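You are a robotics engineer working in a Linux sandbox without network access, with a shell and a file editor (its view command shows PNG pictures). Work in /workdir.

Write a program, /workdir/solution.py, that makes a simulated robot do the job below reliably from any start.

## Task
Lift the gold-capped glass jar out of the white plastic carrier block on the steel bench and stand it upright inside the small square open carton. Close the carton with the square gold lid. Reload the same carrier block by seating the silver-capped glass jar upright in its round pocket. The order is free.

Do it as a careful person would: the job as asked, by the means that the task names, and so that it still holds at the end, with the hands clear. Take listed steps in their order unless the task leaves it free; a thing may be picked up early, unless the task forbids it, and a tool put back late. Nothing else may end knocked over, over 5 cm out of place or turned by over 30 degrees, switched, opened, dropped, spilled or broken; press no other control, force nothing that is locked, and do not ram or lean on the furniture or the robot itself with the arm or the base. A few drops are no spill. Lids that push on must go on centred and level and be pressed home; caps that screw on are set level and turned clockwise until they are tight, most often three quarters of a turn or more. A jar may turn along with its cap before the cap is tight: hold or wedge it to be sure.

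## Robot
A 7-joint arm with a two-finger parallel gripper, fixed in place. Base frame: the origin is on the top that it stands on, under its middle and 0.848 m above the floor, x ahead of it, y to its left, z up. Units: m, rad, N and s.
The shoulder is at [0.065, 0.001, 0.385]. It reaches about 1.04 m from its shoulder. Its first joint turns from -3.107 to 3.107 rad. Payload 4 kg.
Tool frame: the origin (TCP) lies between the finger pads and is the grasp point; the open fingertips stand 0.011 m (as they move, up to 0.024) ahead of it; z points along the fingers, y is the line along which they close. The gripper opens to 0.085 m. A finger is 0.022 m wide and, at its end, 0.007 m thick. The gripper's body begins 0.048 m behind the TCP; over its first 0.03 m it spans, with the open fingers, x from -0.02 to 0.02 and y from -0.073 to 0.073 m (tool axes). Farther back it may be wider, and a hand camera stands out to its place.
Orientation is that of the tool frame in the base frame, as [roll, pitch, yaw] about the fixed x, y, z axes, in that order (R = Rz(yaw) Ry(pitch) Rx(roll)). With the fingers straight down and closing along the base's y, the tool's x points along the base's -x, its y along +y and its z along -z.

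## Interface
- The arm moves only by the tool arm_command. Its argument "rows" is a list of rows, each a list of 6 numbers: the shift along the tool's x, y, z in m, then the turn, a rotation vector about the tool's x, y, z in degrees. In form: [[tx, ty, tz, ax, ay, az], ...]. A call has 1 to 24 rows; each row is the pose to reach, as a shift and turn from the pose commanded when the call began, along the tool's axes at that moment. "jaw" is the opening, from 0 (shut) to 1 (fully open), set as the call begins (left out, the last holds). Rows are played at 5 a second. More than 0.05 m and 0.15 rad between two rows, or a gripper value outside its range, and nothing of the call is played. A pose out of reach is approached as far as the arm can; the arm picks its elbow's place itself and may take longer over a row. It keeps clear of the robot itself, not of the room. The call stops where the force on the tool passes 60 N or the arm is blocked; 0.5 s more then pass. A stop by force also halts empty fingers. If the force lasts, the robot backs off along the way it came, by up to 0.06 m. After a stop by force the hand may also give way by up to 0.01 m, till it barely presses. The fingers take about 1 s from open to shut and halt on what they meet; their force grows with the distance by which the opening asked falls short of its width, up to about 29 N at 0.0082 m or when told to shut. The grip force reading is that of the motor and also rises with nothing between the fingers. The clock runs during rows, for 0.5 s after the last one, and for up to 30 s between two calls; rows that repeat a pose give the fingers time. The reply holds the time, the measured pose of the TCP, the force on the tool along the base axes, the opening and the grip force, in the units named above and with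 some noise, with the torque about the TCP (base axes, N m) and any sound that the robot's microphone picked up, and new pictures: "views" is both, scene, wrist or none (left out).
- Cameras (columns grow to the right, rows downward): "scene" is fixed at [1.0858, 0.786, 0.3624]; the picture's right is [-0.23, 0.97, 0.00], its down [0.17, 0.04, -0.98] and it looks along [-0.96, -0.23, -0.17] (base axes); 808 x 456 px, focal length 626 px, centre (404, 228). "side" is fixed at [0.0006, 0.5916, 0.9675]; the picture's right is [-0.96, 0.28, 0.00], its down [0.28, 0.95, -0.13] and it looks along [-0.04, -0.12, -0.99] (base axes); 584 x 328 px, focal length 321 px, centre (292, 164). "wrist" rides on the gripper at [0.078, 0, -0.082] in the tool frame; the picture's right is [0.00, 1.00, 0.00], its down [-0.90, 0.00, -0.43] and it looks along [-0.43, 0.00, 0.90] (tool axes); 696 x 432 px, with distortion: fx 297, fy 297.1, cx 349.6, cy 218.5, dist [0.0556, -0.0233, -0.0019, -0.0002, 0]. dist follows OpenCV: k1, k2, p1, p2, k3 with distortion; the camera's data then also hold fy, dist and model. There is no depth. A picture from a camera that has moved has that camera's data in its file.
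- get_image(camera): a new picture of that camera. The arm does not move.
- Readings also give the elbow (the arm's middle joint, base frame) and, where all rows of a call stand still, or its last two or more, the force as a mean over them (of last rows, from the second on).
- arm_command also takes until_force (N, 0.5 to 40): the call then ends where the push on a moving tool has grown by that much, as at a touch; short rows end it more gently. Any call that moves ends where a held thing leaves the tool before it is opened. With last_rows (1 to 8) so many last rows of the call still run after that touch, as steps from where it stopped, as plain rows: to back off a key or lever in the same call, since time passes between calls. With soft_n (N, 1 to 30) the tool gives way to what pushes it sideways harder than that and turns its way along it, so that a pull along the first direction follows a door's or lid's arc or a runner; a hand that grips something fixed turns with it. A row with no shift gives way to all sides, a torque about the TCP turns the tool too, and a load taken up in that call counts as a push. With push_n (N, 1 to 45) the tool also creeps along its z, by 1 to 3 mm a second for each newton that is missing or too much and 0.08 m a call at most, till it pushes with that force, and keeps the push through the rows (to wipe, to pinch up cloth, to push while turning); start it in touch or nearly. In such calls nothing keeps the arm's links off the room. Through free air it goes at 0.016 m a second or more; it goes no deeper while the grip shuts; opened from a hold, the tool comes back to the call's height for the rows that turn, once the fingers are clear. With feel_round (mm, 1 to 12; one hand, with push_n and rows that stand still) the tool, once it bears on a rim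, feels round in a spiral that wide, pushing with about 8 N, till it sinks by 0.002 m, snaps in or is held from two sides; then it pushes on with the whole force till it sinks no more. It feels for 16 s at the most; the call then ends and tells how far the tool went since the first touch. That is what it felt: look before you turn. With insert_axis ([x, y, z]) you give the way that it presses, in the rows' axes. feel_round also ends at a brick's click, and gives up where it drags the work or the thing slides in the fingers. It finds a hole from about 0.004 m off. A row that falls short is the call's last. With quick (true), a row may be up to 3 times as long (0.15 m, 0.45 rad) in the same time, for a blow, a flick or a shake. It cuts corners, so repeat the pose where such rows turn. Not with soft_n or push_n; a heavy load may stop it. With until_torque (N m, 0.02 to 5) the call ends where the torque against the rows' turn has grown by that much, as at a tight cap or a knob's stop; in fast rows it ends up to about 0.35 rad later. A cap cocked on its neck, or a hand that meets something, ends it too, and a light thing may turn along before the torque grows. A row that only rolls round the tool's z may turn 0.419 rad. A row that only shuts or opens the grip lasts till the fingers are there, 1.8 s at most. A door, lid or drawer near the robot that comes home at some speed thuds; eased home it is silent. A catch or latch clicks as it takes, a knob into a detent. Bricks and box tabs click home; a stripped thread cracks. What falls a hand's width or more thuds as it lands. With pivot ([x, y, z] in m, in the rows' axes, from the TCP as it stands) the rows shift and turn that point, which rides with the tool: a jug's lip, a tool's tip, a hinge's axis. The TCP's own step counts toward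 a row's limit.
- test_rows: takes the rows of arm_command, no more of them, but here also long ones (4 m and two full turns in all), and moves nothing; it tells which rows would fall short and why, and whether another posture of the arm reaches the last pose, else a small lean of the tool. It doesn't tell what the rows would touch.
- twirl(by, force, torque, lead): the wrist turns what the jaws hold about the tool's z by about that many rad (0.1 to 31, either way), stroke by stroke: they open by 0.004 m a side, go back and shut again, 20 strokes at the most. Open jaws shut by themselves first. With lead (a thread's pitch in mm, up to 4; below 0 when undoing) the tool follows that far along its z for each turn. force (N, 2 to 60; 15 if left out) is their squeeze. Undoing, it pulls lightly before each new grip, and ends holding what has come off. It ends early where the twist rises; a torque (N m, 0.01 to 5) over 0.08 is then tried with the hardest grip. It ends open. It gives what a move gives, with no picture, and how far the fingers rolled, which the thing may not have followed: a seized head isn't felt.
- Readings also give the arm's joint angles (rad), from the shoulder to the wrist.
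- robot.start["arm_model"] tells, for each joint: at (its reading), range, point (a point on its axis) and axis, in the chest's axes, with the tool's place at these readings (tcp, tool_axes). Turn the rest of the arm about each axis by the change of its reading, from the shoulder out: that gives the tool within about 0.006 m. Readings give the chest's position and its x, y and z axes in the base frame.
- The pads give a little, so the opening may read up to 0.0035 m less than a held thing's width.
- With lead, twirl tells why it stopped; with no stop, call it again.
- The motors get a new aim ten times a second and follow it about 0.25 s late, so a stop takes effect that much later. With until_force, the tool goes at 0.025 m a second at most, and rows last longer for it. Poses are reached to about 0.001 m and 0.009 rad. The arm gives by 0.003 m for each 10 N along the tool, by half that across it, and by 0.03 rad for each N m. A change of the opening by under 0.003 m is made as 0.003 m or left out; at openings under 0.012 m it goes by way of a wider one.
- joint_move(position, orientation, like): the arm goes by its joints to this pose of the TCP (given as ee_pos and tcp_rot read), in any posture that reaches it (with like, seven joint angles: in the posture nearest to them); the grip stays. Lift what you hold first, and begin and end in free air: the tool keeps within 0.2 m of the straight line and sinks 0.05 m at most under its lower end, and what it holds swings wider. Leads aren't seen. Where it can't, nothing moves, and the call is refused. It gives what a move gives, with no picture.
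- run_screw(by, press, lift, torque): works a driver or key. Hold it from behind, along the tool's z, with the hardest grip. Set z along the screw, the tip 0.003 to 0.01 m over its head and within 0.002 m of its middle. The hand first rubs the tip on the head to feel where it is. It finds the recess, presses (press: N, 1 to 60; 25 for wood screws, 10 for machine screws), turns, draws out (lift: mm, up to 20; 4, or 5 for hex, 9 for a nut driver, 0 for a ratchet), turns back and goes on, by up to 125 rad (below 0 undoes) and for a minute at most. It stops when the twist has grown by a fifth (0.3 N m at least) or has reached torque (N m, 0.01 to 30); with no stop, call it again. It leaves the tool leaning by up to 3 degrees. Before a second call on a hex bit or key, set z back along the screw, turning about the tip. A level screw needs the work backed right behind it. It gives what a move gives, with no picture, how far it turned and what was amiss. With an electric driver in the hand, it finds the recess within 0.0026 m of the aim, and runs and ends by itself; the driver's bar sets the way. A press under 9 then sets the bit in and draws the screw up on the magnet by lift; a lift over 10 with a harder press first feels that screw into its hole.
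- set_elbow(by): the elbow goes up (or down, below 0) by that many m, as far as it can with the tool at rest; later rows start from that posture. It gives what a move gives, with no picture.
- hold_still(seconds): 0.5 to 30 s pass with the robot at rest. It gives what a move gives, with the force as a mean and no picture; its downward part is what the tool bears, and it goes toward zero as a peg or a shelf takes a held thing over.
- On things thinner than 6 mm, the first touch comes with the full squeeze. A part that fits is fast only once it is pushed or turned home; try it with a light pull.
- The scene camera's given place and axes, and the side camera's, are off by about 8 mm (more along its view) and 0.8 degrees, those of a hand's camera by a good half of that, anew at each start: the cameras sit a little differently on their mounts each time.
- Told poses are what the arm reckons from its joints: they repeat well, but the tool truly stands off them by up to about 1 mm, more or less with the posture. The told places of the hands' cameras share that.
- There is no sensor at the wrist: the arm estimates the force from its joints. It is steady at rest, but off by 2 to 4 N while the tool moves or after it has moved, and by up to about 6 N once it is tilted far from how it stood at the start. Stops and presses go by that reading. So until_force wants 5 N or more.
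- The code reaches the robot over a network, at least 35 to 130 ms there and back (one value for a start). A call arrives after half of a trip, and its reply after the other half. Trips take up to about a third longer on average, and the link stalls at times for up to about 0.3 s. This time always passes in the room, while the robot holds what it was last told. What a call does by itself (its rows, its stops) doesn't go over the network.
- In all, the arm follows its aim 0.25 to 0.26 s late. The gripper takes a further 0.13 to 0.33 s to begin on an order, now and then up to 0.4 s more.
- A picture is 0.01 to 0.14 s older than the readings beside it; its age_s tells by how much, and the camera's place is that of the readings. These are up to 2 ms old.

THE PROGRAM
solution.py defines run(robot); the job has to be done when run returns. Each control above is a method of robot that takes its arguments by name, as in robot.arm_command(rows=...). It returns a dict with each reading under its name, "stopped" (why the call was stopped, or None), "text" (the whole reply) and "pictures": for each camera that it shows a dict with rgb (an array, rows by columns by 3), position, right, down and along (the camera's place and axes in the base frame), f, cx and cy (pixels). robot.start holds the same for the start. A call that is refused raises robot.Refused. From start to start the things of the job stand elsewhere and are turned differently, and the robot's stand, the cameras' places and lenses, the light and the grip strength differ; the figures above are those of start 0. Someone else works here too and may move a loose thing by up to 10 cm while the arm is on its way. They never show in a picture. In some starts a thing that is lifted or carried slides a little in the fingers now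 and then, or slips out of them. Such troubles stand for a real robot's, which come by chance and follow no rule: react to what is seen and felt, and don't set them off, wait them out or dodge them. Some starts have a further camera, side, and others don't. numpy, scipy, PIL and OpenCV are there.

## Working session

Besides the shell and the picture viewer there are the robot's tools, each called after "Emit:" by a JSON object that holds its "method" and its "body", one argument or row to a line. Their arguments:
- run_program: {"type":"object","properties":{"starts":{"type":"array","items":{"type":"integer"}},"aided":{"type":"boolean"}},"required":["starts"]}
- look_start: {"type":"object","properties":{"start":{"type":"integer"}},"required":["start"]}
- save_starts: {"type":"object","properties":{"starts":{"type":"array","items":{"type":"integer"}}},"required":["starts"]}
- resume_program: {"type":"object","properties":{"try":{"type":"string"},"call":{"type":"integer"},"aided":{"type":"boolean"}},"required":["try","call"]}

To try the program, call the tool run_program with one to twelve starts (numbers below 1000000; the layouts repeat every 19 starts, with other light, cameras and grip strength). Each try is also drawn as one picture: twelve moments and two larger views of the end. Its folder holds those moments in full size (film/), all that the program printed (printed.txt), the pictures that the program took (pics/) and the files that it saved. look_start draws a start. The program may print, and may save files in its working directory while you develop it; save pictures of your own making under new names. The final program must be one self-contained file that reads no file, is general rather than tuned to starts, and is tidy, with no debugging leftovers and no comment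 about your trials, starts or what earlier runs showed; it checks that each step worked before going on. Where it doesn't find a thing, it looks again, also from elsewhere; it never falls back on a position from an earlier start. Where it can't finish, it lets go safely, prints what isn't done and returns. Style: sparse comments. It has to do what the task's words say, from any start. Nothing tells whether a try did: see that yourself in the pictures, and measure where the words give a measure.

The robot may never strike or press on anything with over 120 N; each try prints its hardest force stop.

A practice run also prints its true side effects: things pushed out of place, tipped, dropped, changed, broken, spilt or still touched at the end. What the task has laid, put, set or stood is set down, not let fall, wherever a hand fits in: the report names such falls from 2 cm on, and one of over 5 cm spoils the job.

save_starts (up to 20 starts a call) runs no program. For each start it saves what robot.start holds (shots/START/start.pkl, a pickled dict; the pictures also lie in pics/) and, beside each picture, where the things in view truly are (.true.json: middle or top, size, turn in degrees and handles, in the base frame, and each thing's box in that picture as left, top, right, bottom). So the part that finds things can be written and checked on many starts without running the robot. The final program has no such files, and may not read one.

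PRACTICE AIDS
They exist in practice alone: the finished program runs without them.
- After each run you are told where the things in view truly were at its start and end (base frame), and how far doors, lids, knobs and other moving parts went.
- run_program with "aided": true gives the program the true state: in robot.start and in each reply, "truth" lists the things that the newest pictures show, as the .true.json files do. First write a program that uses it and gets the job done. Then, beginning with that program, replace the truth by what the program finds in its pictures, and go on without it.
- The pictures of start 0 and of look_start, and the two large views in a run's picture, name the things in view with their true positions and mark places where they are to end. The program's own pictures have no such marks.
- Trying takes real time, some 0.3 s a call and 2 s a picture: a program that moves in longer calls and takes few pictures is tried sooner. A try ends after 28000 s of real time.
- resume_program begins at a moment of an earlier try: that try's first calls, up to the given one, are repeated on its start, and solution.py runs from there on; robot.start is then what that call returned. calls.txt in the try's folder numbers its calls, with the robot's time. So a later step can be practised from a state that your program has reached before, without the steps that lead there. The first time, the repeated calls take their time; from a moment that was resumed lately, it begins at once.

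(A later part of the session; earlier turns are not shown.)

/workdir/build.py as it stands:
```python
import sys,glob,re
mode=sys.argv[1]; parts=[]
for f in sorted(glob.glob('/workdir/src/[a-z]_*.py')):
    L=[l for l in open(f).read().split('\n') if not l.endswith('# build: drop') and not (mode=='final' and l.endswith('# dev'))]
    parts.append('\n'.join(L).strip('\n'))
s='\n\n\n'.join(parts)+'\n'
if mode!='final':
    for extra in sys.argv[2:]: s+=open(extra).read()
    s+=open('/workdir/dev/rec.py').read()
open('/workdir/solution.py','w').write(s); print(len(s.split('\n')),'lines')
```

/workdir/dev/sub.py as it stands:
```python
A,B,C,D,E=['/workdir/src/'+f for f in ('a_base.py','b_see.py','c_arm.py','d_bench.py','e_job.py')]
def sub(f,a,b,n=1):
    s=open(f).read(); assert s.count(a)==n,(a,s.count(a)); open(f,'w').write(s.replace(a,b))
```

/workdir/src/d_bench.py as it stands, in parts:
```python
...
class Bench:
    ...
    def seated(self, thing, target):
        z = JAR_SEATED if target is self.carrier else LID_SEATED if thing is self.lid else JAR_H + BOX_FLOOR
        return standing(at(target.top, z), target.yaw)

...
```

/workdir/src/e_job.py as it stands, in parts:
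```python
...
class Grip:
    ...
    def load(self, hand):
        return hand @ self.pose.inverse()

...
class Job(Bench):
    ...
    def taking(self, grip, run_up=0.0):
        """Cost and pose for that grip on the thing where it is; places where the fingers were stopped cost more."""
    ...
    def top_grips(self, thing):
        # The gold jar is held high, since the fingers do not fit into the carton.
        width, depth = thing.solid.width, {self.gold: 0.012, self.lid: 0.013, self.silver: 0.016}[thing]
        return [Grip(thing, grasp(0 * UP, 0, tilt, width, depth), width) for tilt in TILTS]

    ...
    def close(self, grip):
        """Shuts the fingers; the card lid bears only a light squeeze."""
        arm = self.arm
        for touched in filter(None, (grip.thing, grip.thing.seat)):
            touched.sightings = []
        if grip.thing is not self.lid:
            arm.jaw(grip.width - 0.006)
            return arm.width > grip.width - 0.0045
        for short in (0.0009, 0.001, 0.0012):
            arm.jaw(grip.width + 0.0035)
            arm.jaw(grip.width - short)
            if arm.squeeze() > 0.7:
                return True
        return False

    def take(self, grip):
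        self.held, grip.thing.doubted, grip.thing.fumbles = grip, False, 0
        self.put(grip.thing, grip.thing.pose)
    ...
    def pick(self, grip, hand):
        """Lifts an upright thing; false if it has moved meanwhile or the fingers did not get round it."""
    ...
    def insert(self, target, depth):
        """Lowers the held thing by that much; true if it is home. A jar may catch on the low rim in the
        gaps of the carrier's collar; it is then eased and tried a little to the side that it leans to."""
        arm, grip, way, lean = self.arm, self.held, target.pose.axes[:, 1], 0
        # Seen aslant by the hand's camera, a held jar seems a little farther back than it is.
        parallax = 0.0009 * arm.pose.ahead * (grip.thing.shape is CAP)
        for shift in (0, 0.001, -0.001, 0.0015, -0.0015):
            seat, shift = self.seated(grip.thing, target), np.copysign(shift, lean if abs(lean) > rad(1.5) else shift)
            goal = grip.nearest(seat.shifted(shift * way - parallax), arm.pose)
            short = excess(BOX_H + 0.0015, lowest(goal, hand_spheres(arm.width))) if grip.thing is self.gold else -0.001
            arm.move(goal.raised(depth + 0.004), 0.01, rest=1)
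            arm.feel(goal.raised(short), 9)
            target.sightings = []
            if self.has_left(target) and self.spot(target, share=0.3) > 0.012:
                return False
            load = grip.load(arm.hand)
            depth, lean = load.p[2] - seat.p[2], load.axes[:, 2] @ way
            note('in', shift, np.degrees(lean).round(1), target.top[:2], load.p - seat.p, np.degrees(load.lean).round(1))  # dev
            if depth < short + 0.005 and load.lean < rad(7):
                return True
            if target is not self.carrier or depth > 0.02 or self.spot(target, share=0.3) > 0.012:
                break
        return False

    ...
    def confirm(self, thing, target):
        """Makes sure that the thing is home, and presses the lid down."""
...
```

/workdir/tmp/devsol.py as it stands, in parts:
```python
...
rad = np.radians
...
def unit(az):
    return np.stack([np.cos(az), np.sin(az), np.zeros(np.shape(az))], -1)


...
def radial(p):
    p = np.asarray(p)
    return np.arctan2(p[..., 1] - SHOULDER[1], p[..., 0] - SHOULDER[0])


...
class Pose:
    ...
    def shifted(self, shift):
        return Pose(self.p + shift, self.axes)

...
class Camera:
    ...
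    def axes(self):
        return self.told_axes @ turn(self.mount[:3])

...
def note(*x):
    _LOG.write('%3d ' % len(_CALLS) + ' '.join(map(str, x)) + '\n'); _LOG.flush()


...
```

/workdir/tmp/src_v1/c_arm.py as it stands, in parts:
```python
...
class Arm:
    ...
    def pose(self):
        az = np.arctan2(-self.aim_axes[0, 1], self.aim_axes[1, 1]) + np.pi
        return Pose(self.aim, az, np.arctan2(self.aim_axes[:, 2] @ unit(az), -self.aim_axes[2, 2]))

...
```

```bash
cd /workdir && grep -E "SETBACK|left the|examine|right|rest|drag|confirm| in |BIAS|DONE|spot carrier" runs/056_start423/log.txt | cut -c1-150 | awk '$1>=205'
```

```text
243 spot carrier block 0.012 [([0.0216, 0.5021], 0.83, 1.0, 2.1)]
249 spot carrier block 0.012 [([0.0216, 0.502], 0.91, 1.0, 1.7)]
249 confirm silver-capped jar False 0.0012
249 SETBACK the silver-capped jar is not home
294 spot carrier block 0.012 [([0.0269, 0.5024], 0.78, 1.0, 1.8)]
295 right silver-capped jar 0.84 [0.0239 0.4993 0.1183] [ 0.0695  0.0298 -0.9971] [0.991  0.1123 0.0724] [0.     0.     0.0064] 0.056
303 rest 0.16 [0.0678 0.6549 0.049 ] 0.0
361 examine silver-capped jar [0.0678 0.6549 0.049 ] 0.77 False [0.0666 0.6526 0.0489] 1.0
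381 spot carrier block 0.012 [([0.0273, 0.5028], 0.94, 1.0, 2.1), ([0.0174, 0.5031], 0.31, 1.0, 1.8)]
386   STOP stopped in row 8: the force on the tool changed by as much as was asked; the commanded pose now lies on the ro [0.0279 0.5028 0.1263] [0.5,
388   STOP stopped in row 4: the force on the tool changed by as much as was asked; the commanded pose now lies on the ro [0.0279 0.5027 0.1242] [0.1,
390   STOP stopped in row 3: the force on the tool changed by as much as was asked; the commanded pose now lies on the ro [0.028  0.5018 0.1243] [0.4,
391 in 0.0 -6.3 [0.0273 0.5028] [0.0002 0.001  0.0094] 6.3
391 spot carrier block 0.012 [([0.0267, 0.4992], 0.89, 0.47, -0.0), ([0.0233, 0.5037], 0.33, 0.54, -0.1)]
394   STOP stopped in row 4: the force on the tool changed by as much as was asked; the commanded pose now lies on the ro [0.028  0.4968 0.1259] [0.3,
396   STOP stopped in row 4: the force on the tool changed by as much as was asked; the commanded pose now lies on the ro [0.0277 0.4971 0.1249] [1.2,
398   STOP stopped in row 3: the force on the tool changed by as much as was asked; the commanded pose now lies on the ro [0.0277 0.4968 0.1242] [1.6,
399 in -0.001 -1.8 [0.0267 0.4992] [-0.      0.0026  0.0127] 1.8
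399 spot carrier block 0.012 [([0.0261, 0.4964], 0.92, 0.41, 0.1), ([0.0154, 0.4964], 0.39, 0.44, 0.2)]
402   STOP stopped in row 4: the force on the tool changed by as much as was asked; the commanded pose now lies on the ro [0.0264 0.4917 0.124 ] [-0.3
404   STOP stopped in row 3: the force on the tool changed by as much as was asked; the commanded pose now lies on the ro [0.0266 0.4913 0.1237] [-1.0
405 in -0.001 -2.7 [0.0261 0.4964] [-0.0005 -0.0006  0.011 ] 2.7
405 spot carrier block 0.012 [([0.0247, 0.4912], 0.91, 0.41, 0.2), ([0.0392, 0.4911], 0.33, 0.43, -0.1)]
408   STOP stopped in row 3: the force on the tool changed by as much as was asked; the commanded pose now lies on the ro [0.026  0.4879 0.1239] [1.8,
410   STOP stopped in row 3: the force on the tool changed by as much as was asked; the commanded pose now lies on the ro [0.0254 0.4871 0.1236] [1.6,
411 in -0.0015 -3.5 [0.0247 0.4912] [0.0003 0.001  0.011 ] 3.5
411 spot carrier block 0.012 [([0.024, 0.4887], 0.91, 0.42, 0.3), ([0.0386, 0.4885], 0.31, 0.45, 0.1)]
414   STOP stopped in row 3: the force on the tool changed by as much as was asked; the commanded pose now lies on the ro [0.025  0.4849 0.1234] [1.2,
416   STOP stopped in row 4: the force on the tool changed by as much as was asked; the commanded pose now lies on the ro [0.0249 0.4839 0.1232] [-0.4
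417 in -0.0015 -3.3 [0.024  0.4887] [0.0004 0.0009 0.0105] 3.3
417 spot carrier block 0.012 [([0.0236, 0.4849], 0.94, 0.36, 0.4), ([0.0239, 0.4972], 0.31, 0.57, 0.1)]
420 spot carrier block 0.012 [([0.0234, 0.4846], 0.95, 0.98, 1.3), ([0.029, 0.4842], 0.28, 0.98, 1.2)]
425   STOP stopped in row 7: the force on the tool changed by as much as was asked; the commanded pose now lies on the ro [0.025  0.4796 0.1291] [0.5,
427   STOP stopped in row 4: the force on the tool changed by as much as was asked; the commanded pose now lies on the ro [0.0243 0.4795 0.1262] [-0.1
429   STOP stopped in row 4: the force on the tool changed by as much as was asked; the commanded pose now lies on the ro [0.024  0.4794 0.1246] [-0.8
431   STOP stopped in row 4: the force on the tool changed by as much as was asked; the commanded pose now lies on the ro [0.0242 0.482  0.1202] [-0.6
433   STOP stopped in row 3: the force on the tool changed by as much as was asked; the commanded pose now lies on the ro [0.0245 0.4815 0.1174] [-0.1
435   STOP stopped in row 2: the force on the tool changed by as much as was asked; the commanded pose now lies on the ro [0.0244 0.4816 0.1176] [-0.8
436 in 0.0 -11.0 [0.0234 0.4846] [-0.0002  0.0042  0.0065] 11.3
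436 spot carrier block 0.012 [([0.0233, 0.476], 0.89, 0.33, 0.2), ([0.0236, 0.4903], 0.34, 0.45, 0.0)]
439   STOP stopped in row 3: the force on the tool changed by as much as was asked; the commanded pose now lies on the ro [0.0244 0.4679 0.115 ] [-1.5
441   STOP stopped in row 2: the force on the tool changed by as much as was asked; the commanded pose now lies on the ro [0.0244 0.468  0.115 ] [-1.4
442 spot carrier block 0.012 [([0.0226, 0.4675], 0.89, 0.3, 0.4), ([0.0232, 0.4833], 0.33, 0.44, 0.3)]
452 spot carrier block 0.012 [([0.023, 0.4664], 0.71, 0.98, 0.5)]
454 spot carrier block 0.13 [([0.0226, 0.4666], 0.97, 0.25, 1.0), ([-0.0221, 0.5773], 0.18, 1.0, -0.5)]
457   STOP stopped in row 5: the force on the tool changed by as much as was asked; the commanded pose now lies on the ro [0.0206 0.4582 0.1331] [-0.6
459   STOP stopped in row 3: the force on the tool changed by as much as was asked; the commanded pose now lies on the ro [0.021  0.4593 0.1322] [-0.4
461   STOP stopped in row 3: the force on the tool changed by as much as was asked; the commanded pose now lies on the ro [0.0207 0.4589 0.1315] [-0.2
462 spot carrier block 0.13 [([0.0224, 0.4667], 0.96, 0.28, 1.0), ([-0.0225, 0.5775], 0.2, 1.0, -0.1)]
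462 in 0.0 0.3 [0.023  0.4664] [-0.0001 -0.0012  0.0214] 0.3
475 spot carrier block 0.012 [([0.022, 0.4676], 0.9, 0.99, 0.9), ([0.0267, 0.4638], 0.35, 0.98, 0.9)]
477 spot carrier block 0.13 [([0.0222, 0.4676], 0.97, 0.29, -0.1), ([-0.0241, 0.4685], 0.32, 0.59, -0.2)]
480   STOP stopped in row 7: the force on the tool changed by as much as was asked; the commanded pose now lies on the ro [0.0252 0.4632 0.1288] [-1.5
482   STOP stopped in row 3: the force on the tool changed by as much as was asked; the commanded pose now lies on the ro [0.0249 0.4635 0.1278] [-1.2
484   STOP stopped in row 3: the force on the tool changed by as much as was asked; the commanded pose now lies on the ro [0.0243 0.4634 0.1267] [-1.5
486   STOP stopped in row 3: the force on the tool changed by as much as was asked; the commanded pose now lies on the ro [0.0242 0.4636 0.1264] [-3.4
487 in 0.0 -18.4 [0.022  0.4676] [-0.0028  0.0042  0.0144] 24.9
487 spot carrier block 0.012 [([0.0233, 0.4671], 0.91, 0.34, 0.1)]
490   STOP stopped in row 5: the force on the tool changed by as much as was asked; the commanded pose now lies on the ro [0.0298 0.4604 0.116 ] [-1.4
492   STOP stopped in row 3: the force on the tool changed by as much as was asked; the commanded pose now lies on the ro [0.0299 0.4596 0.1157] [-0.9
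493 spot carrier block 0.13 [([-0.0142, 0.4899], 0.25, 0.55, -0.1), ([-0.0188, 0.5687], 0.16, 0.88, -0.5)]
493 in -0.001 -1.6 [0.0233 0.4671] [0.0012 0.001  0.0087] 2.1
493 spot carrier block 0.012 [([0.0262, 0.466], 0.32, 0.14, -0.1)]
494 SETBACK the silver-capped jar did not go home
495 rest 0.47 [0.2078 0.5849 0.049 ] 0.0
546 examine silver-capped jar [0.2078 0.5849 0.049 ] 0.83 False [0.2068 0.5841 0.0485] 3.0
565 spot carrier block 0.012 [([0.0232, 0.4643], 0.96, 1.0, 1.5), ([0.0275, 0.4642], 0.44, 1.0, 2.0)]
570   STOP stopped in row 8: the force on the tool changed by as much as was asked; the commanded pose now lies on the ro [0.0238 0.4648 0.1257] [0.9,
572   STOP stopped in row 3: the force on the tool changed by as much as was asked; the commanded pose now lies on the ro [0.0227 0.465  0.1229] [-0.1
575 in 0.0 -8.0 [0.0232 0.4643] [-0.0003  0.0023  0.0035] 8.1
575 spot carrier block 0.012 [([0.0226, 0.4598], 0.88, 0.42, -0.4), ([0.0226, 0.4598], 0.88, 0.42, -0.3)]
579 in -0.001 0.0 [0.0226 0.4598] [0.0009 0.0006 0.0005] 0.1
585 spot carrier block 0.012 [([0.023, 0.4593], 0.94, 1.0, 1.8)]
585 confirm silver-capped jar True -0.0011
617 in 0.0 -0.1 [-0.0193  0.7621] [-0.0004 -0.0001 -0.0005] 0.1
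638 confirm lid True 0.0012
```

```bash
cd /workdir && grep -E "BIAS|DONE|left the|SETBACK" runs/056_start423/log.txt | cut -c1-150; awk '$1>=249 && $1<=296' runs/056_start423/log.txt | cut -c1-190
```

```text
101 BIAS 1.5 [0.0231 0.4998 0.089 ]
123 DONE 1.5 [0.0215 0.5023 0.089 ]
136 BIAS -1.5 [0.0215 0.5023 0.089 ]
137   STOP stopped in row 1: the held thing left the tool; the commanded pose is now the measured one [0.0221 0.5017 0.1584] [0.0, 0.8, 0.5] 
137 SETBACK it slipped out of the fingers
196   STOP stopped in row 3: the held thing left the tool; the commanded pose is now the measured one [0.0235 0.509  0.1556] [1.1, -0.2, 2.0] 
196 SETBACK it slipped out of the fingers
249 SETBACK the silver-capped jar is not home
494 SETBACK the silver-capped jar did not go home
249 spot silver-capped jar 0.012 [([0.0212, 0.4964], 0.89, 1.0, 1.2)]
249 spot carrier block 0.012 [([0.0216, 0.502], 0.91, 1.0, 1.7)]
249 confirm silver-capped jar False 0.0012
249 SETBACK the silver-capped jar is not home
250   play [0.0109 0.4454 0.2405] [-0.2421 -0.1732  0.2468] [0.6, 1.2, -0.6] 0.0853 0.0 
251   play [0.0109 0.4454 0.47  ] [0.0579 0.7268 0.2   ] [1.0, -0.3, -0.7] 0.0853 0.0 
253   follow 2 [0.0447 0.4944 0.47  ] [ 0.99  0.25 -0.97  1.59  0.6   1.09 -0.92] 0.03 431.7
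259   follow 5 [0.2456 0.5224 0.4699] [ 0.99  0.29 -0.11  1.42 -0.29  1.04  0.71] 0.04 441.3
264   follow 4 [0.1203 0.6524 0.4693] [ 1.55  0.49  0.02  1.12  0.12  1.06 -0.3 ] 0.02 448.3
265 novel [[0.005, 0.492, 0.03]]
265 travel False [0. 0.] 0.0
272   follow 7 [-0.0487  0.4251  0.1964] [ 1.52  0.72 -0.86  2.06 -1.84 -0.99  0.83] 0.02 461.2
273   play [-0.0483  0.4255  0.1968] [ 0.3107 -0.0814 -0.3544] [1.6, 0.6, 0.6] 0.0853 0.1 
274 travel False [0. 0.] 0.0
285   follow 11 [0.1072 0.4105 0.1585] [ 0.89  0.77 -0.    2.19  1.74 -0.8  -0.25] 0.05 482.1
286   play [0.1072 0.4108 0.1586] [-0.0338  0.1356 -0.0116] [-1.7, 3.5, -0.6] 0.0853 0.1 
287 travel False [0. 0.] 0.0
292   follow 5 [0.0116 0.4333 0.2098] [ 1.53  0.44 -0.2   2.1   0.26  0.35 -0.25] 0.04 492.6
293   play [0.0117 0.4339 0.2094] [-0.0897  0.8275 -0.7971] [0.8, 1.4, 0.0] 0.0853 0.0 
294 spot carrier block 0.012 [([0.0269, 0.5024], 0.78, 1.0, 1.8)]
294   seat carrier block 0.7 4.0
295   jaw 0.085 0.0853 0.0
295 right silver-capped jar 0.84 [0.0239 0.4993 0.1183] [ 0.0695  0.0298 -0.9971] [0.991  0.1123 0.0724] [0.     0.     0.0064] 0.056
295 travel False [0. 0.] 0.0
```

```bash
cd /workdir && python3 - <<'EOF'
import pickle
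for run in ('054_start423','056_start423'):
    s,c=pickle.load(open(f'runs/{run}/calls.pkl','rb'))
    print(run)
    for i,(n,k,o) in enumerate(c[:330]):
        if i>=235 and o.get('truth'):
            t=o['truth']
            t=t if isinstance(t,list) else sum(t.values(),[])
            print(i+1,round(o['time_s'],1),[(x.get('name'),x.get('middle',x.get('top'))) for x in t if 'puck' in x.get('name','') and 'jar' in x['name'] or 'cap' in x.get('name','')][:4])
EOF
```

```text
054_start423
236 378.5 [('silver-capped cream jar', None), ('jar cap', None), ('jar puck', None), ('capper button', None)]
237 380.5 [('silver-capped cream jar', None), ('jar cap', None), ('jar puck', None), ('jar cap', None)]
238 382.2 [('silver-capped cream jar', None), ('jar cap', None), ('jar puck', None), ('jar cap', None)]
239 383.8 [('silver-capped cream jar', None), ('jar cap', None), ('jar puck', None), ('jar cap', None)]
240 385.5 [('silver-capped cream jar', None), ('jar cap', None), ('jar puck', None), ('jar cap', None)]
241 387.1 [('silver-capped cream jar', None), ('jar cap', None), ('jar puck', None), ('jar cap', None)]
242 388.1 [('silver-capped cream jar', None), ('jar cap', None), ('jar puck', None), ('jar cap', None)]
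243 389.1 [('silver-capped cream jar', None), ('jar cap', None), ('jar puck', None), ('jar cap', None)]
244 391.6 [('silver-capped cream jar', None), ('jar cap', None), ('jar puck', None), ('jar cap', None)]
245 393.4 [('silver-capped cream jar', None), ('jar cap', None), ('jar puck', None), ('jar cap', None)]
246 394.7 [('silver-capped cream jar', None), ('jar cap', None), ('jar puck', None), ('jar cap', None)]
247 396.1 [('silver-capped cream jar', None), ('jar cap', None), ('jar puck', None), ('jar cap', None)]
248 397.1 [('silver-capped cream jar', None), ('jar cap', None), ('jar puck', None), ('jar cap', None)]
249 398.0 [('silver-capped cream jar', None), ('jar cap', None), ('jar puck', None), ('jar cap', None)]
250 399.5 [('silver-capped cream jar', None), ('jar cap', None), ('jar puck', None), ('jar cap', None)]
251 403.0 [('silver-capped cream jar', None), ('jar cap', None), ('jar puck', None)]
252 405.1 [('silver-capped cream jar', None), ('jar cap', None), ('jar puck', None)]
253 406.4 [('silver-capped cream jar', None), ('jar cap', None), ('jar puck', None)]
254 407.3 [('silver-capped cream jar', None), ('jar cap', None), ('jar puck', None)]
255 409.0 [('silver-capped cream jar', None), ('jar cap', None), ('jar puck', None)]
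256 410.6 [('silver-capped cream jar', None), ('jar cap', None), ('jar puck', None)]
257 412.1 [('silver-capped cream jar', None), ('jar cap', None), ('jar puck', None)]
258 413.6 [('silver-capped cream jar', None), ('jar cap', None), ('jar puck', None)]
259 415.2 [('silver-capped cream jar', None), ('jar cap', None)]
260 416.7 [('silver-capped cream jar', None), ('jar cap', None)]
261 417.6 [('silver-capped cream jar', None), ('jar cap', None)]
262 419.3 [('silver-capped cream jar', None), ('jar cap', None)]
263 420.8 [('silver-capped cream jar', None), ('jar cap', None)]
264 422.2 [('silver-capped cream jar', None), ('jar cap', None)]
265 423.7 [('silver-capped cream jar', None), ('jar cap', None)]
266 424.6 [('silver-capped cream jar', None), ('jar cap', None)]
267 426.7 [('silver-capped cream jar', None), ('jar cap', None), ('jar cap', None)]
268 428.5 [('silver-capped cream jar', None), ('jar cap', None), ('jar cap', None)]
269 430.1 [('silver-capped cream jar', None), ('jar cap', None), ('jar cap', None)]
270 431.6 [('silver-capped cream jar', None), ('jar cap', None), ('jar cap', None), ('jar puck', None)]
271 433.3 [('silver-capped cream jar', None), ('jar cap', None), ('jar cap', None), ('jar puck', None)]
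272 434.9 [('silver-capped cream jar', None), ('jar cap', None), ('jar puck', None), ('jar cap', None)]
273 436.5 [('silver-capped cream jar', None), ('jar cap', None), ('jar puck', None), ('jar cap', None)]
274 437.4 [('silver-capped cream jar', None), ('jar cap', None), ('jar puck', None), ('jar cap', None)]
275 438.4 [('silver-capped cream jar', None), ('jar cap', None), ('jar puck', None), ('jar cap', None)]
276 440.4 [('silver-capped cream jar', None), ('jar cap', None), ('jar puck', None), ('jar cap', None)]
277 442.1 [('silver-capped cream jar', None), ('jar cap', None), ('jar puck', None), ('jar cap', None)]
278 443.8 [('silver-capped cream jar', None), ('jar cap', None), ('jar puck', None), ('jar cap', None)]
279 445.5 [('silver-capped cream jar', None), ('jar cap', None), ('jar cap', None), ('jar puck', None)]
280 447.2 [('silver-capped cream jar', None), ('jar cap', None), ('jar cap', None), ('jar puck', None)]
281 448.9 [('silver-capped cream jar', None), ('jar cap', None), ('jar cap', None), ('jar puck', None)]
282 450.6 [('silver-capped cream jar', None), ('jar cap', None), ('jar cap', None), ('jar puck', None)]
283 452.2 [('silver-capped cream jar', None), ('jar cap', None), ('jar puck', None), ('jar cap', None)]
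284 453.9 [('silver-capped cream jar', None), ('jar cap', None), ('jar puck', None), ('jar cap', None)]
285 455.6 [('silver-capped cream jar', None), ('jar cap', None), ('jar puck', None), ('jar cap', None)]
286 457.4 [('silver-capped cream jar', None), ('jar cap', None), ('jar puck', None), ('capper button', None)]
287 458.3 [('silver-capped cream jar', None), ('jar cap', None), ('jar puck', None), ('capper button', None)]
288 459.2 [('silver-capped cream jar', None), ('jar cap', None), ('jar puck', None), ('capper button', None)]
289 461.3 [('silver-capped cream jar', None), ('jar cap', None), ('jar puck', None), ('jar cap', None)]
290 463.0 [('silver-capped cream jar', None), ('jar cap', None), ('jar puck', None), ('jar cap', None)]
291 464.5 [('silver-capped cream jar', None), ('jar cap', None), ('jar puck', None), ('jar cap', None)]
292 466.3 [('silver-capped cream jar', None), ('jar cap', None), ('jar puck', None), ('jar cap', None)]
293 467.9 [('silver-capped cream jar', None), ('jar cap', None), ('jar puck', None), ('jar cap', None)]
294 468.9 [('silver-capped cream jar', None), ('jar cap', None), ('jar puck', None), ('jar cap', None)]
295 469.8 [('silver-capped cream jar', None), ('jar cap', None), ('jar puck', None), ('jar cap', None)]
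296 471.2 [('silver-capped cream jar', None), ('jar cap', None), ('jar puck', None), ('jar cap', None)]
297 472.2 [('silver-capped cream jar', None), ('jar cap', None), ('jar puck', None), ('jar cap', None)]
298 473.2 [('silver-capped cream jar', None), ('jar cap', None), ('jar puck', None), ('jar cap', None)]
299 474.5 [('silver-capped cream jar', None), ('jar cap', None), ('jar puck', None), ('jar cap', None)]
300 477.2 [('silver-capped cream jar', None), ('jar cap', None), ('jar puck', None)]
301 478.9 [('silver-capped cream jar', None), ('jar cap', None), ('jar puck', None)]
302 480.5 [('silver-capped cream jar', None), ('jar cap', None), ('jar puck', None)]
303 482.0 [('silver-capped cream jar', None), ('jar cap', None), ('jar puck', None)]
304 483.0 [('silver-capped cream jar', None), ('jar cap', None), ('jar puck', None)]
305 484.8 [('silver-capped cream jar', None), ('jar cap', None), ('jar puck', None)]
306 486.5 [('silver-capped cream jar', None), ('jar cap', None), ('jar puck', None)]
307 488.2 [('silver-capped cream jar', None), ('jar cap', None), ('jar puck', None)]
308 489.9 [('silver-capped cream jar', None), ('jar cap', None)]
309 491.6 [('silver-capped cream jar', None), ('jar cap', None)]
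310 492.5 [('silver-capped cream jar', None), ('jar cap', None)]
311 494.1 [('silver-capped cream jar', None), ('jar cap', None)]
312 495.6 [('silver-capped cream jar', None), ('jar cap', None)]
313 497.1 [('silver-capped cream jar', None), ('jar cap', None)]
314 498.5 [('silver-capped cream jar', None), ('jar cap', None)]
315 499.5 [('silver-capped cream jar', None), ('jar cap', None)]
316 502.0 [('silver-capped cream jar', None), ('jar cap', None), ('jar cap', None)]
317 503.6 [('silver-capped cream jar', None), ('jar cap', None), ('jar cap', None)]
318 505.2 [('silver-capped cream jar', None), ('jar cap', None), ('jar cap', None)]
319 506.9 [('silver-capped cream jar', None), ('jar cap', None), ('jar cap', None), ('jar puck', None)]
320 508.6 [('silver-capped cream jar', None), ('jar cap', None), ('jar cap', None), ('jar puck', None)]
321 510.1 [('silver-capped cream jar', None), ('jar cap', None), ('jar puck', None), ('jar cap', None)]
322 511.7 [('silver-capped cream jar', None), ('jar cap', None), ('jar puck', None), ('jar cap', None)]
323 512.7 [('silver-capped cream jar', None), ('jar cap', None), ('jar puck', None), ('jar cap', None)]
324 513.6 [('silver-capped cream jar', None), ('jar cap', None), ('jar puck', None), ('jar cap', None)]
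325 515.7 [('silver-capped cream jar', None), ('jar cap', None), ('jar puck', None), ('jar cap', None)]
326 517.4 [('silver-capped cream jar', None), ('jar cap', None), ('jar puck', None), ('jar cap', None)]
327 519.1 [('silver-capped cream jar', None), ('jar cap', None), ('jar puck', None), ('jar cap', None)]
328 520.8 [('silver-capped cream jar', None), ('jar cap', None), ('jar cap', None), ('jar puck', None)]
329 522.5 [('silver-capped cream jar', None), ('jar cap', None), ('jar cap', None), ('jar puck', None)]
330 524.2 [('silver-capped cream jar', None), ('jar cap', None), ('jar cap', None), ('jar puck', None)]
056_start423
236 378.5 [('silver-capped cream jar', None), ('jar cap', None), ('jar puck', None), ('capper button', None)]
237 380.5 [('silver-capped cream jar', None), ('jar cap', None), ('jar puck', None), ('jar cap', None)]
238 382.2 [('silver-capped cream jar', None), ('jar cap', None), ('jar puck', None), ('jar cap', None)]
239 383.8 [('silver-capped cream jar', None), ('jar cap', None), ('jar puck', None), ('jar cap', None)]
240 385.5 [('silver-capped cream jar', None), ('jar cap', None), ('jar puck', None), ('jar cap', None)]
241 387.1 [('silver-capped cream jar', None), ('jar cap', None), ('jar puck', None), ('jar cap', None)]
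242 388.1 [('silver-capped cream jar', None), ('jar cap', None), ('jar puck', None), ('jar cap', None)]
243 389.1 [('silver-capped cream jar', None), ('jar cap', None), ('jar puck', None), ('jar cap', None)]
244 391.6 [('silver-capped cream jar', None), ('jar cap', None), ('jar puck', None), ('jar cap', None)]
245 393.4 [('silver-capped cream jar', None), ('jar cap', None), ('jar puck', None), ('jar cap', None)]
246 394.7 [('silver-capped cream jar', None), ('jar cap', None), ('jar puck', None), ('jar cap', None)]
247 396.1 [('silver-capped cream jar', None), ('jar cap', None), ('jar puck', None), ('jar cap', None)]
248 397.1 [('silver-capped cream jar', None), ('jar cap', None), ('jar puck', None), ('jar cap', None)]
249 398.0 [('silver-capped cream jar', None), ('jar cap', None), ('jar puck', None), ('jar cap', None)]
250 426.3 [('silver-capped cream jar', None), ('jar cap', None), ('jar puck', None), ('jar cap', None)]
251 429.1 [('silver-capped cream jar', None), ('jar cap', None), ('jar puck', None)]
252 430.4 [('silver-capped cream jar', None), ('jar cap', None), ('jar puck', None)]
253 431.7 [('silver-capped cream jar', None), ('jar cap', None), ('jar puck', None)]
254 432.7 [('silver-capped cream jar', None), ('jar cap', None), ('jar puck', None)]
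255 434.6 [('silver-capped cream jar', None), ('jar cap', None), ('jar puck', None)]
256 436.2 [('silver-capped cream jar', None), ('jar cap', None), ('jar puck', None)]
257 437.9 [('silver-capped cream jar', None), ('jar cap', None), ('jar puck', None)]
258 439.6 [('silver-capped cream jar', None), ('jar cap', None)]
259 441.3 [('silver-capped cream jar', None), ('jar cap', None)]
260 442.2 [('silver-capped cream jar', None), ('jar cap', None)]
261 443.9 [('silver-capped cream jar', None), ('jar cap', None)]
262 445.4 [('silver-capped cream jar', None), ('jar cap', None)]
263 446.9 [('silver-capped cream jar', None), ('jar cap', None)]
264 448.3 [('silver-capped cream jar', None), ('jar cap', None)]
265 449.3 [('silver-capped cream jar', None), ('jar cap', None)]
266 451.4 [('silver-capped cream jar', None), ('jar cap', None), ('jar cap', None)]
267 453.0 [('silver-capped cream jar', None), ('jar cap', None), ('jar cap', None)]
268 454.8 [('silver-capped cream jar', None), ('jar cap', None), ('jar cap', None)]
269 456.3 [('silver-capped cream jar', None), ('jar cap', None), ('jar cap', None), ('jar puck', None)]
270 458.0 [('silver-capped cream jar', None), ('jar cap', None), ('jar cap', None), ('jar puck', None)]
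271 459.6 [('silver-capped cream jar', None), ('jar cap', None), ('jar puck', None), ('jar cap', None)]
272 461.2 [('silver-capped cream jar', None), ('jar cap', None), ('jar puck', None), ('jar cap', None)]
273 462.1 [('silver-capped cream jar', None), ('jar cap', None), ('jar puck', None), ('jar cap', None)]
274 463.1 [('silver-capped cream jar', None), ('jar cap', None), ('jar puck', None), ('jar cap', None)]
275 465.2 [('silver-capped cream jar', None), ('jar cap', None), ('jar puck', None), ('jar cap', None)]
276 466.9 [('silver-capped cream jar', None), ('jar cap', None), ('jar puck', None), ('jar cap', None)]
277 468.6 [('silver-capped cream jar', None), ('jar cap', None), ('jar puck', None), ('jar cap', None)]
278 470.3 [('silver-capped cream jar', None), ('jar cap', None), ('jar cap', None), ('jar puck', None)]
279 472.0 [('silver-capped cream jar', None), ('jar cap', None), ('jar cap', None), ('jar puck', None)]
280 473.7 [('silver-capped cream jar', None), ('jar cap', None), ('jar cap', None), ('jar puck', None)]
281 475.3 [('silver-capped cream jar', None), ('jar cap', None), ('jar cap', None), ('jar puck', None)]
282 477.0 [('silver-capped cream jar', None), ('jar cap', None), ('jar puck', None), ('jar cap', None)]
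283 478.7 [('silver-capped cream jar', None), ('jar cap', None), ('jar puck', None), ('jar cap', None)]
284 480.4 [('silver-capped cream jar', None), ('jar cap', None), ('jar puck', None), ('jar cap', None)]
285 482.1 [('silver-capped cream jar', None), ('jar cap', None), ('jar puck', None), ('capper button', None)]
286 483.1 [('silver-capped cream jar', None), ('jar cap', None), ('jar puck', None), ('capper button', None)]
287 484.0 [('silver-capped cream jar', None), ('jar cap', None), ('jar puck', None), ('capper button', None)]
288 485.9 [('silver-capped cream jar', None), ('jar cap', None), ('jar puck', None), ('capper button', None)]
289 487.6 [('silver-capped cream jar', None), ('jar cap', None), ('jar puck', None), ('jar cap', None)]
290 489.1 [('silver-capped cream jar', None), ('jar cap', None), ('jar puck', None), ('jar cap', None)]
291 491.0 [('silver-capped cream jar', None), ('jar cap', None), ('jar puck', None), ('jar cap', None)]
292 492.6 [('silver-capped cream jar', None), ('jar cap', None), ('jar puck', None), ('jar cap', None)]
293 493.6 [('silver-capped cream jar', None), ('jar cap', None), ('jar puck', None), ('jar cap', None)]
294 494.5 [('silver-capped cream jar', None), ('jar cap', None), ('jar puck', None), ('jar cap', None)]
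295 496.6 [('silver-capped cream jar', None), ('jar cap', None), ('jar puck', None), ('jar cap', None)]
296 503.9 [('silver-capped cream jar', None), ('jar cap', None), ('jar puck', None), ('jar cap', None)]
297 505.3 [('silver-capped cream jar', None), ('jar cap', None), ('jar puck', None), ('jar cap', None)]
298 506.3 [('silver-capped cream jar', None), ('jar cap', None), ('jar puck', None), ('jar cap', None)]
299 507.2 [('silver-capped cream jar', None), ('jar cap', None), ('jar puck', None), ('jar cap', None)]
300 508.2 [('silver-capped cream jar', None), ('jar cap', None), ('jar puck', None), ('jar cap', None)]
301 511.8 [('silver-capped cream jar', None), ('jar cap', None), ('jar puck', None), ('jar cap', None)]
302 513.8 [('silver-capped cream jar', None), ('jar cap', None), ('jar puck', None), ('jar cap', None)]
303 515.0 [('silver-capped cream jar', None), ('jar cap', None), ('jar puck', None), ('jar cap', None)]
304 521.3 [('silver-capped cream jar', None), ('jar cap', None), ('jar puck', None), ('jar cap', None)]
305 522.6 [('silver-capped cream jar', None), ('jar cap', None), ('jar puck', None), ('jar cap', None)]
306 524.0 [('silver-capped cream jar', None), ('jar cap', None), ('jar puck', None), ('jar cap', None)]
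307 525.3 [('silver-capped cream jar', None), ('jar cap', None), ('jar cap', None), ('jar puck', None)]
308 527.1 [('silver-capped cream jar', None), ('jar cap', None), ('jar cap', None), ('jar puck', None)]
309 528.0 [('silver-capped cream jar', None), ('jar cap', None), ('jar cap', None), ('jar puck', None)]
310 530.0 [('silver-capped cream jar', None), ('jar cap', None), ('jar cap', None), ('jar puck', None)]
311 531.3 [('silver-capped cream jar', None), ('jar cap', None), ('jar cap', None), ('jar puck', None)]
312 532.5 [('silver-capped cream jar', None), ('jar cap', None), ('jar cap', None), ('jar puck', None)]
313 533.8 [('silver-capped cream jar', None), ('jar cap', None), ('jar cap', None), ('jar puck', None)]
314 536.4 [('silver-capped cream jar', None), ('jar cap', None), ('jar cap', None), ('jar puck', None)]
315 538.0 [('silver-capped cream jar', None), ('jar cap', None), ('jar cap', None), ('jar puck', None)]
316 539.5 [('silver-capped cream jar', None), ('jar cap', None), ('jar puck', None), ('jar cap', None)]
317 541.0 [('silver-capped cream jar', None), ('jar cap', None), ('jar puck', None)]
318 542.5 [('silver-capped cream jar', None), ('jar puck', None)]
319 543.4 [('silver-capped cream jar', None), ('jar puck', None)]
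320 545.1 [('silver-capped cream jar', None), ('jar puck', None), ('jar cap', None)]
321 546.7 [('silver-capped cream jar', None), ('jar puck', None), ('jar cap', None)]
322 548.2 [('silver-capped cream jar', None), ('jar puck', None), ('jar cap', None)]
323 549.8 [('silver-capped cream jar', None), ('jar puck', None), ('jar cap', None)]
324 551.3 [('silver-capped cream jar', None)]
325 552.8 [('silver-capped cream jar', None)]
326 553.8 [('silver-capped cream jar', None)]
327 555.4 [('silver-capped cream jar', None)]
328 556.9 [('silver-capped cream jar', None), ('jar cap', None)]
329 558.3 [('silver-capped cream jar', None), ('jar cap', None)]
330 559.8 [('silver-capped cream jar', None), ('jar cap', None)]
```

```bash
cd /workdir && python3 - <<'EOF'
import pickle, numpy as np
for run in ('054_start423','056_start423'):
    s,c=pickle.load(open(f'runs/{run}/calls.pkl','rb'))
    print(run); last=None
    for i,(n,k,o) in enumerate(c[:300]):
        if i>=240 and o.get('truth'):
            t=[x for x in o['truth'] if x.get('name')=='jar puck']
            if i==240: print(t[:1])
            if t:
                v=[val for key,val in t[0].items() if isinstance(val,list) and len(val)==3][0]
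                if last is None or np.abs(np.array(v)-last).max()>0.0005: print(i+1,n,round(o['time_s'],1),v,o['ee_pos'],np.round(o['joint angles'],2),o['force']); last=np.array(v)
EOF
```

```text
054_start423
[{'name': 'jar puck', 'centre': [0.023, 0.502, 0.044], 'size': [0.111, 0.147, 0.089], 'yaw': -90.0, 'tilt': 0, 'foot_top_z': [0.0, 0.089]}]
241 joint_move 387.1 [0.023, 0.502, 0.044] [0.021, 0.4367, 0.2096] [ 1.57  0.44 -0.12  2.09  0.18  0.35 -0.17] [-1.1, 1.7, 1.0]
056_start423
[{'name': 'jar puck', 'centre': [0.023, 0.502, 0.044], 'size': [0.111, 0.147, 0.089], 'yaw': -90.0, 'tilt': 0, 'foot_top_z': [0.0, 0.089]}]
241 joint_move 387.1 [0.023, 0.502, 0.044] [0.021, 0.4367, 0.2096] [ 1.57  0.44 -0.12  2.09  0.18  0.35 -0.17] [-1.1, 1.7, 1.0]
250 arm_command 426.3 [0.028, 0.502, 0.044] [0.0107, 0.4452, 0.2407] [ 1.5   0.42 -0.33  2.    0.47  0.54 -0.78] [0.6, 1.2, -0.6]
```

```bash
cd /workdir/dev && cat x_bias.py && python3 - <<'EOF'
from sub import *
sub(E, '''        arm, grip, way, lean = self.arm, self.held, target.pose.axes[:, 1], 0
''', '''        arm, grip, way, shift = self.arm, self.held, target.pose.axes[:, 1], 0
''')
sub(E, '''        for shift in (0, 0.001, -0.001, 0.0015, -0.0015):
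            seat, shift = self.seated(grip.thing, target), np.copysign(shift, lean if abs(lean) > rad(1.5) else shift)
''', '''        for guess in (0.001, -0.001, 0.0017, -0.0017, 0):
            seat = self.seated(grip.thing, target)
''')
sub(E, '''                break
        return False

    def place''', '''                break
            shift = shift + np.copysign(0.001, lean) if abs(lean) > rad(1.5) else guess
        return False

    def place''')
EOF
cat > x_bias.py <<'EOF'


_pl, _seated, _BIAS = Job.place, Job.seated, np.zeros(3)
_TODO = [-1.5, 1.5, -2.2, 2.2, 0.0, -1.0, 1.0]
def _biased(self, thing, target):
    return _seated(self, thing, target).shifted(_BIAS * (target is self.carrier and self.held is not None))
def _cycle(self, target):
    if target is not self.carrier: return _pl(self, target)
    while _TODO:
        b = _TODO.pop(0)
        _BIAS[:] = b / 1e3 * unit(radial(target.top))
        note('BIAS', b, target.top)
        try: _pl(self, target)
        finally: _BIAS[:] = 0
        self.confirm(self.silver, target)
        note('DONE', b, target.top)
        g = self.top_grips(self.silver)[0]
        for _ in range(3):
            if self.pick(g, self.taking(g)[1]): break
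    raise SystemExit
Job.place, Job.seated = _cycle, _biased
EOF
cd .. && python3 build.py dev dev/x_bias.py
```

```text
_pl, _seated, _BIAS = Job.place, Job.seated, np.zeros(3)
def _biased(self, thing, target):
    return _seated(self, thing, target).shifted(_BIAS * (target is self.carrier and self.held is not None))
def _cycle(self, target):
    if target is not self.carrier: return _pl(self, target)
    for b in (1.5, -1.5, 2.2, -2.2, 1.0, -1.0, 3.0, -3.0):
        _BIAS[:] = b / 1e3 * unit(radial(target.top))
        note('BIAS', b, target.top)
        _pl(self, target)
        _BIAS[:] = 0
        self.confirm(self.silver, target)
        note('DONE', b, target.top)
        g = self.top_grips(self.silver)[0]
        for _ in range(3):
            if self.pick(g, self.taking(g)[1]): break
    raise SystemExit
Job.place, Job.seated = _cycle, _biased
1692 lines
```

Emit:
{"method": "run_program", "body": {
  "starts": [423,407,418,5004],
  "aided": true
}}

```text
start 423: the program ran to its end; ended at 810 s after 524 calls; force stops 0; side effects: stock jar/cap is still touched; picture: runs/057_start423/film.png
truly, at the start (base frame, m): gold-capped cream jar middle [0.025, 0.5, 0.083], turned -90.0 degrees; gift box top [-0.018, 0.762, 0.003], turned 155.0 degrees; carton lid middle [0.209, 0.721, 0.008], turned -112.0 degrees; jar carton middle [-0.018, 0.762, 0.027], turned 155.0 degrees; silver-capped cream jar middle [0.21, 0.54, 0.021], turned -90.0 degrees; puck top [0.025, 0.5, 0.062], turned -90.0 degrees; jar cap middle [0.025, 0.5, 0.1], turned -90.0 degrees; jar puck middle [0.025, 0.5, 0.044], turned -90.0 degrees
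truly, at the end (base frame, m): gift box top [-0.018, 0.762, 0.003], turned 155.0 degrees; carton lid middle [0.209, 0.721, 0.008], turned -112.0 degrees; jar carton middle [-0.018, 0.762, 0.027], turned 155.0 degrees; silver-capped cream jar middle [0.013, 0.486, 0.122], turned -89.0 degrees; puck top [0.013, 0.486, 0.062], turned -92.0 degrees; jar cap middle [0.013, 0.486, 0.14], turned -89.0 degrees; jar puck middle [0.013, 0.486, 0.044], turned -92.0 degrees; check scale tare button middle [0.179, 0.29, 0.019], slid to -0.0 (shut 0.0, open 0.002); jar cap middle [-0.019, 0.762, 0.042], turned -85.0 degrees; check scale middle [0.265, 0.345, 0.009], turned -90.0 degrees; outfeed start button middle [0.205, 0.18, 0.068], slid to -0.0 (shut 0.0, open 0.003); inner plug middle [0.364, 0.543, 0.007], turned -90.0 degrees; inner plug middle [0.364, 0.607, 0.007], turned -90.0 degrees; capper button middle [0.29, 0.185, 0.068], slid to -0.0 (shut 0.0, open 0.003); outfeed stop button middle [0.205, 0.12, 0.068], slid to -0.0 (shut 0.0, open 0.003); inner plug middle [0.364, 0.672, 0.007], turned -90.0 degrees
truly, parts that move: press lever turns from 0 (shut) to 90 (open) degrees: -0 at the start, -0 to -0 on the way, -0 at the end; press ram slides from 0 (shut) to 56 (open) mm: -0 at the start, -0 to -0 on the way, -0 at the end; check scale tare button slides from 0 (shut) to 2 (open) mm: -0 at the start, -0 to -0 on the way, -0 at the end; outfeed start button slides from 0 (shut) to 3 (open) mm: -0 at the start, -0 to -0 on the way, -0 at the end; capper button slides from 0 (shut) to 3 (open) mm: -0 at the start, -0 to -0 on the way, -0 at the end; outfeed stop button slides from 0 (shut) to 3 (open) mm: -0 at the start, -0 to -0 on the way, -0 at the end; counter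 reset button slides from 0 (shut) to 3 (open) mm: -0 at the start, -0 to -0 on the way, -0 at the end; gripper lift switch turns from 0 (shut) to 90 (open) degrees: 0 at the start, 0 to 0 on the way, 0 at the end

start 407: the program ran to its end; ended at 713 s after 438 calls; force stops 0; side effects: stock jar/cap is still touched; picture: runs/057_start407/film.png
truly, at the start (base frame, m): gold-capped cream jar middle [0.025, 0.55, 0.083], turned -90.0 degrees; gift box top [0.04, 0.872, 0.003], turned 63.0 degrees; carton lid middle [0.19, 0.883, 0.008], turned 22.0 degrees; jar carton middle [0.04, 0.872, 0.027], turned 63.0 degrees; silver-capped cream jar middle [0.21, 0.59, 0.021], turned -90.0 degrees; puck top [0.025, 0.55, 0.062], turned -90.0 degrees; jar cap middle [0.025, 0.55, 0.1], turned -90.0 degrees; check scale tare button middle [0.179, 0.34, 0.019], slid to -0.0 (shut 0.0, open 0.002); jar cap middle [0.21, 0.59, 0.038], turned -90.0 degrees; jar puck middle [0.025, 0.55, 0.044], turned -90.0 degrees; outfeed start button middle [0.205, 0.23, 0.068], slid to -0.0 (shut 0.0, open 0.003); check scale middle [0.265, 0.395, 0.009], turned -90.0 degrees; press ram middle [0.46, 0.41, 0.185], slid to -0.0 (shut 0.0, open 0.056); capper button middle [0.29, 0.235, 0.068], slid to -0.0 (shut 0.0, open 0.003); outfeed stop button middle [0.205, 0.17, 0.068], slid to -0.0 (shut 0.0, open 0.003); counter reset button middle [0.29, 0.175, 0.068], slid to -0.0 (shut 0.0, open 0.003)
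truly, at the end (base frame, m): gift box top [0.04, 0.872, 0.003], turned 63.0 degrees; carton lid middle [0.19, 0.883, 0.008], turned 22.0 degrees; jar carton middle [0.04, 0.872, 0.027], turned 63.0 degrees; silver-capped cream jar middle [0.022, 0.506, 0.122], turned -106.0 degrees; puck top [0.022, 0.506, 0.062], turned -91.0 degrees; jar cap middle [0.022, 0.506, 0.14], turned -106.0 degrees; jar puck middle [0.022, 0.506, 0.044], turned -91.0 degrees; check scale tare button middle [0.179, 0.34, 0.019], slid to -0.0 (shut 0.0, open 0.002); packing drawer middle [0.052, 0.57, -0.11], slid to 0.0 (shut 0.0, open 0.34); check scale middle [0.265, 0.395, 0.009], turned -90.0 degrees; outfeed start button middle [0.205, 0.23, 0.068], slid to -0.0 (shut 0.0, open 0.003); jar cap middle [0.04, 0.871, 0.042], turned -87.0 degrees; inner plug middle [0.364, 0.593, 0.007], turned -90.0 degrees; capper button middle [0.29, 0.235, 0.068], slid to -0.0 (shut 0.0, open 0.003); outfeed stop button middle [0.205, 0.17, 0.068], slid to -0.0 (shut 0.0, open 0.003); inner plug middle [0.364, 0.657, 0.007], turned -90.0 degrees
truly, parts that move: check scale tare button slides from 0 (shut) to 2 (open) mm: -0 at the start, -0 to -0 on the way, -0 at the end; outfeed start button slides from 0 (shut) to 3 (open) mm: -0 at the start, -0 to -0 on the way, -0 at the end; press ram slides from 0 (shut) to 56 (open) mm: -0 at the start, -0 to -0 on the way, -0 at the end; capper button slides from 0 (shut) to 3 (open) mm: -0 at the start, -0 to -0 on the way, -0 at the end; outfeed stop button slides from 0 (shut) to 3 (open) mm: -0 at the start, -0 to -0 on the way, -0 at the end; counter reset button slides from 0 (shut) to 3 (open) mm: -0 at the start, -0 to -0 on the way, -0 at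 the end; packing drawer slides from 0 (shut) to 340 (open) mm: 0 at the start, 0 to 0 on the way, 0 at the end; seals drawer slides from 0 (shut) to 340 (open) mm: 0 at the start, 0 to 0 on the way, 0 at the end

start 418: the program ran to its end; ended at 456 s after 318 calls; force stops 0; side effects: stock jar/cap is still touched; picture: runs/057_start418/film.png
truly, at the start (base frame, m): gold-capped cream jar middle [0.025, 0.5, 0.083], turned -90.0 degrees; gift box top [0.016, 0.744, 0.003], turned -5.0 degrees; carton lid middle [0.164, 0.729, 0.008], turned -97.0 degrees; jar carton middle [0.016, 0.744, 0.027], turned -5.0 degrees; silver-capped cream jar middle [0.21, 0.54, 0.021], turned -90.0 degrees; puck top [0.025, 0.5, 0.062], turned -90.0 degrees; press lever middle [0.455, 0.322, 0.302], turned to -0.0 degrees (shut 0.0, open 90.0); press ram middle [0.46, 0.36, 0.185], slid to -0.0 (shut 0.0, open 0.056); check scale middle [0.265, 0.345, 0.009], turned -90.0 degrees; capper button middle [0.29, 0.185, 0.068], slid to -0.0 (shut 0.0, open 0.003); jar cap middle [0.435, 0.543, 0.015], turned -90.0 degrees; inner plug middle [0.364, 0.543, 0.007], turned -90.0 degrees; jar cap middle [0.21, 0.54, 0.038], turned -90.0 degrees; sponge middle [0.55, 0.5, 0.016]; outfeed start button middle [0.205, 0.18, 0.068], slid to -0.0 (shut 0.0, open 0.003); check scale tare button middle [0.179, 0.29, 0.019], slid to -0.0 (shut 0.0, open 0.002)
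truly, at the end (base frame, m): gift box top [0.016, 0.744, 0.003], turned -5.0 degrees; carton lid middle [0.164, 0.729, 0.008], turned -97.0 degrees; jar carton middle [0.016, 0.744, 0.027], turned -5.0 degrees; silver-capped cream jar middle [0.026, 0.505, 0.122], turned -71.0 degrees; puck top [0.026, 0.506, 0.062], turned -90.0 degrees; jar cap middle [0.026, 0.505, 0.14], turned -71.0 degrees; jar puck middle [0.026, 0.506, 0.044], turned -90.0 degrees; jar cap middle [0.016, 0.744, 0.042], turned -85.0 degrees; check scale tare button middle [0.179, 0.29, 0.019], slid to -0.0 (shut 0.0, open 0.002); check scale middle [0.265, 0.345, 0.009], turned -90.0 degrees; inner plug middle [0.364, 0.543, 0.007], turned -90.0 degrees; outfeed start button middle [0.205, 0.18, 0.068], slid to -0.0 (shut 0.0, open 0.003); inner plug middle [0.364, 0.607, 0.007], turned -90.0 degrees; inner plug middle [0.364, 0.672, 0.007], turned -90.0 degrees; capper button middle [0.29, 0.185, 0.068], slid to -0.0 (shut 0.0, open 0.003); closure tray middle [0.4, 0.64, 0.006], turned -90.0 degrees
truly, parts that move: press lever turns from 0 (shut) to 90 (open) degrees: -0 at the start, -0 to -0 on the way, -0 at the end; press ram slides from 0 (shut) to 56 (open) mm: -0 at the start, -0 to -0 on the way, -0 at the end; capper button slides from 0 (shut) to 3 (open) mm: -0 at the start, -0 to -0 on the way, -0 at the end; outfeed start button slides from 0 (shut) to 3 (open) mm: -0 at the start, -0 to -0 on the way, -0 at the end; check scale tare button slides from 0 (shut) to 2 (open) mm: -0 at the start, -0 to -0 on the way, -0 at the end; outfeed stop button slides from 0 (shut) to 3 (open) mm: -0 at the start, -0 to -0 on the way, -0 at the end; counter reset button slides from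 0 (shut) to 3 (open) mm: -0 at the start, -0 to -0 on the way, -0 at the end

start 5004: the program ran to its end; ended at 893 s after 581 calls; force stops 0; side effects: none; picture: runs/057_start5004/film.png
truly, at the start (base frame, m): gold-capped cream jar middle [0.025, 0.45, 0.083], turned -90.0 degrees; gift box top [0.041, 0.582, 0.003], turned -74.0 degrees; carton lid middle [0.147, 0.715, 0.008], turned 57.0 degrees; jar carton middle [0.041, 0.582, 0.027], turned -74.0 degrees; silver-capped cream jar middle [0.21, 0.49, 0.021], turned -90.0 degrees; puck top [0.025, 0.45, 0.062], turned -90.0 degrees; jar cap middle [0.025, 0.45, 0.1], turned -90.0 degrees; jar puck middle [0.025, 0.45, 0.044], turned -90.0 degrees
truly, at the end (base frame, m): gift box top [0.008, 0.634, 0.003], turned -72.0 degrees; carton lid middle [0.007, 0.635, 0.05], turned 108.0 degrees; jar carton middle [0.008, 0.634, 0.027], turned -72.0 degrees; silver-capped cream jar middle [0.033, 0.483, 0.083], turned -37.0 degrees; puck top [0.033, 0.483, 0.062], turned -90.0 degrees; jar cap middle [0.007, 0.635, 0.042], turned -82.0 degrees; jar cap middle [0.033, 0.483, 0.1], turned -37.0 degrees; jar puck middle [0.033, 0.483, 0.044], turned -90.0 degrees; packing drawer middle [0.052, 0.47, -0.11], slid to 0.0 (shut 0.0, open 0.34); inner plug middle [0.364, 0.622, 0.007], turned -90.0 degrees; inner plug middle [0.364, 0.686, 0.007], turned -90.0 degrees; inner plug middle [0.364, 0.557, 0.007], turned -90.0 degrees
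truly, parts that move: packing drawer slides from 0 (shut) to 340 (open) mm: 0 at the start, 0 to 0 on the way, 0 at the end; check scale tare button slides from 0 (shut) to 2 (open) mm: -0 at the start, -0 to -0 on the way, -0 at the end; outfeed start button slides from 0 (shut) to 3 (open) mm: -0 at the start, -0 to -0 on the way, -0 at the end; capper button slides from 0 (shut) to 3 (open) mm: -0 at the start, -0 to -0 on the way, -0 at the end; outfeed stop button slides from 0 (shut) to 3 (open) mm: -0 at the start, -0 to -0 on the way, -0 at the end; counter reset button slides from 0 (shut) to 3 (open) mm: -0 at the start, -0 to -0 on the way, -0 at the end
```

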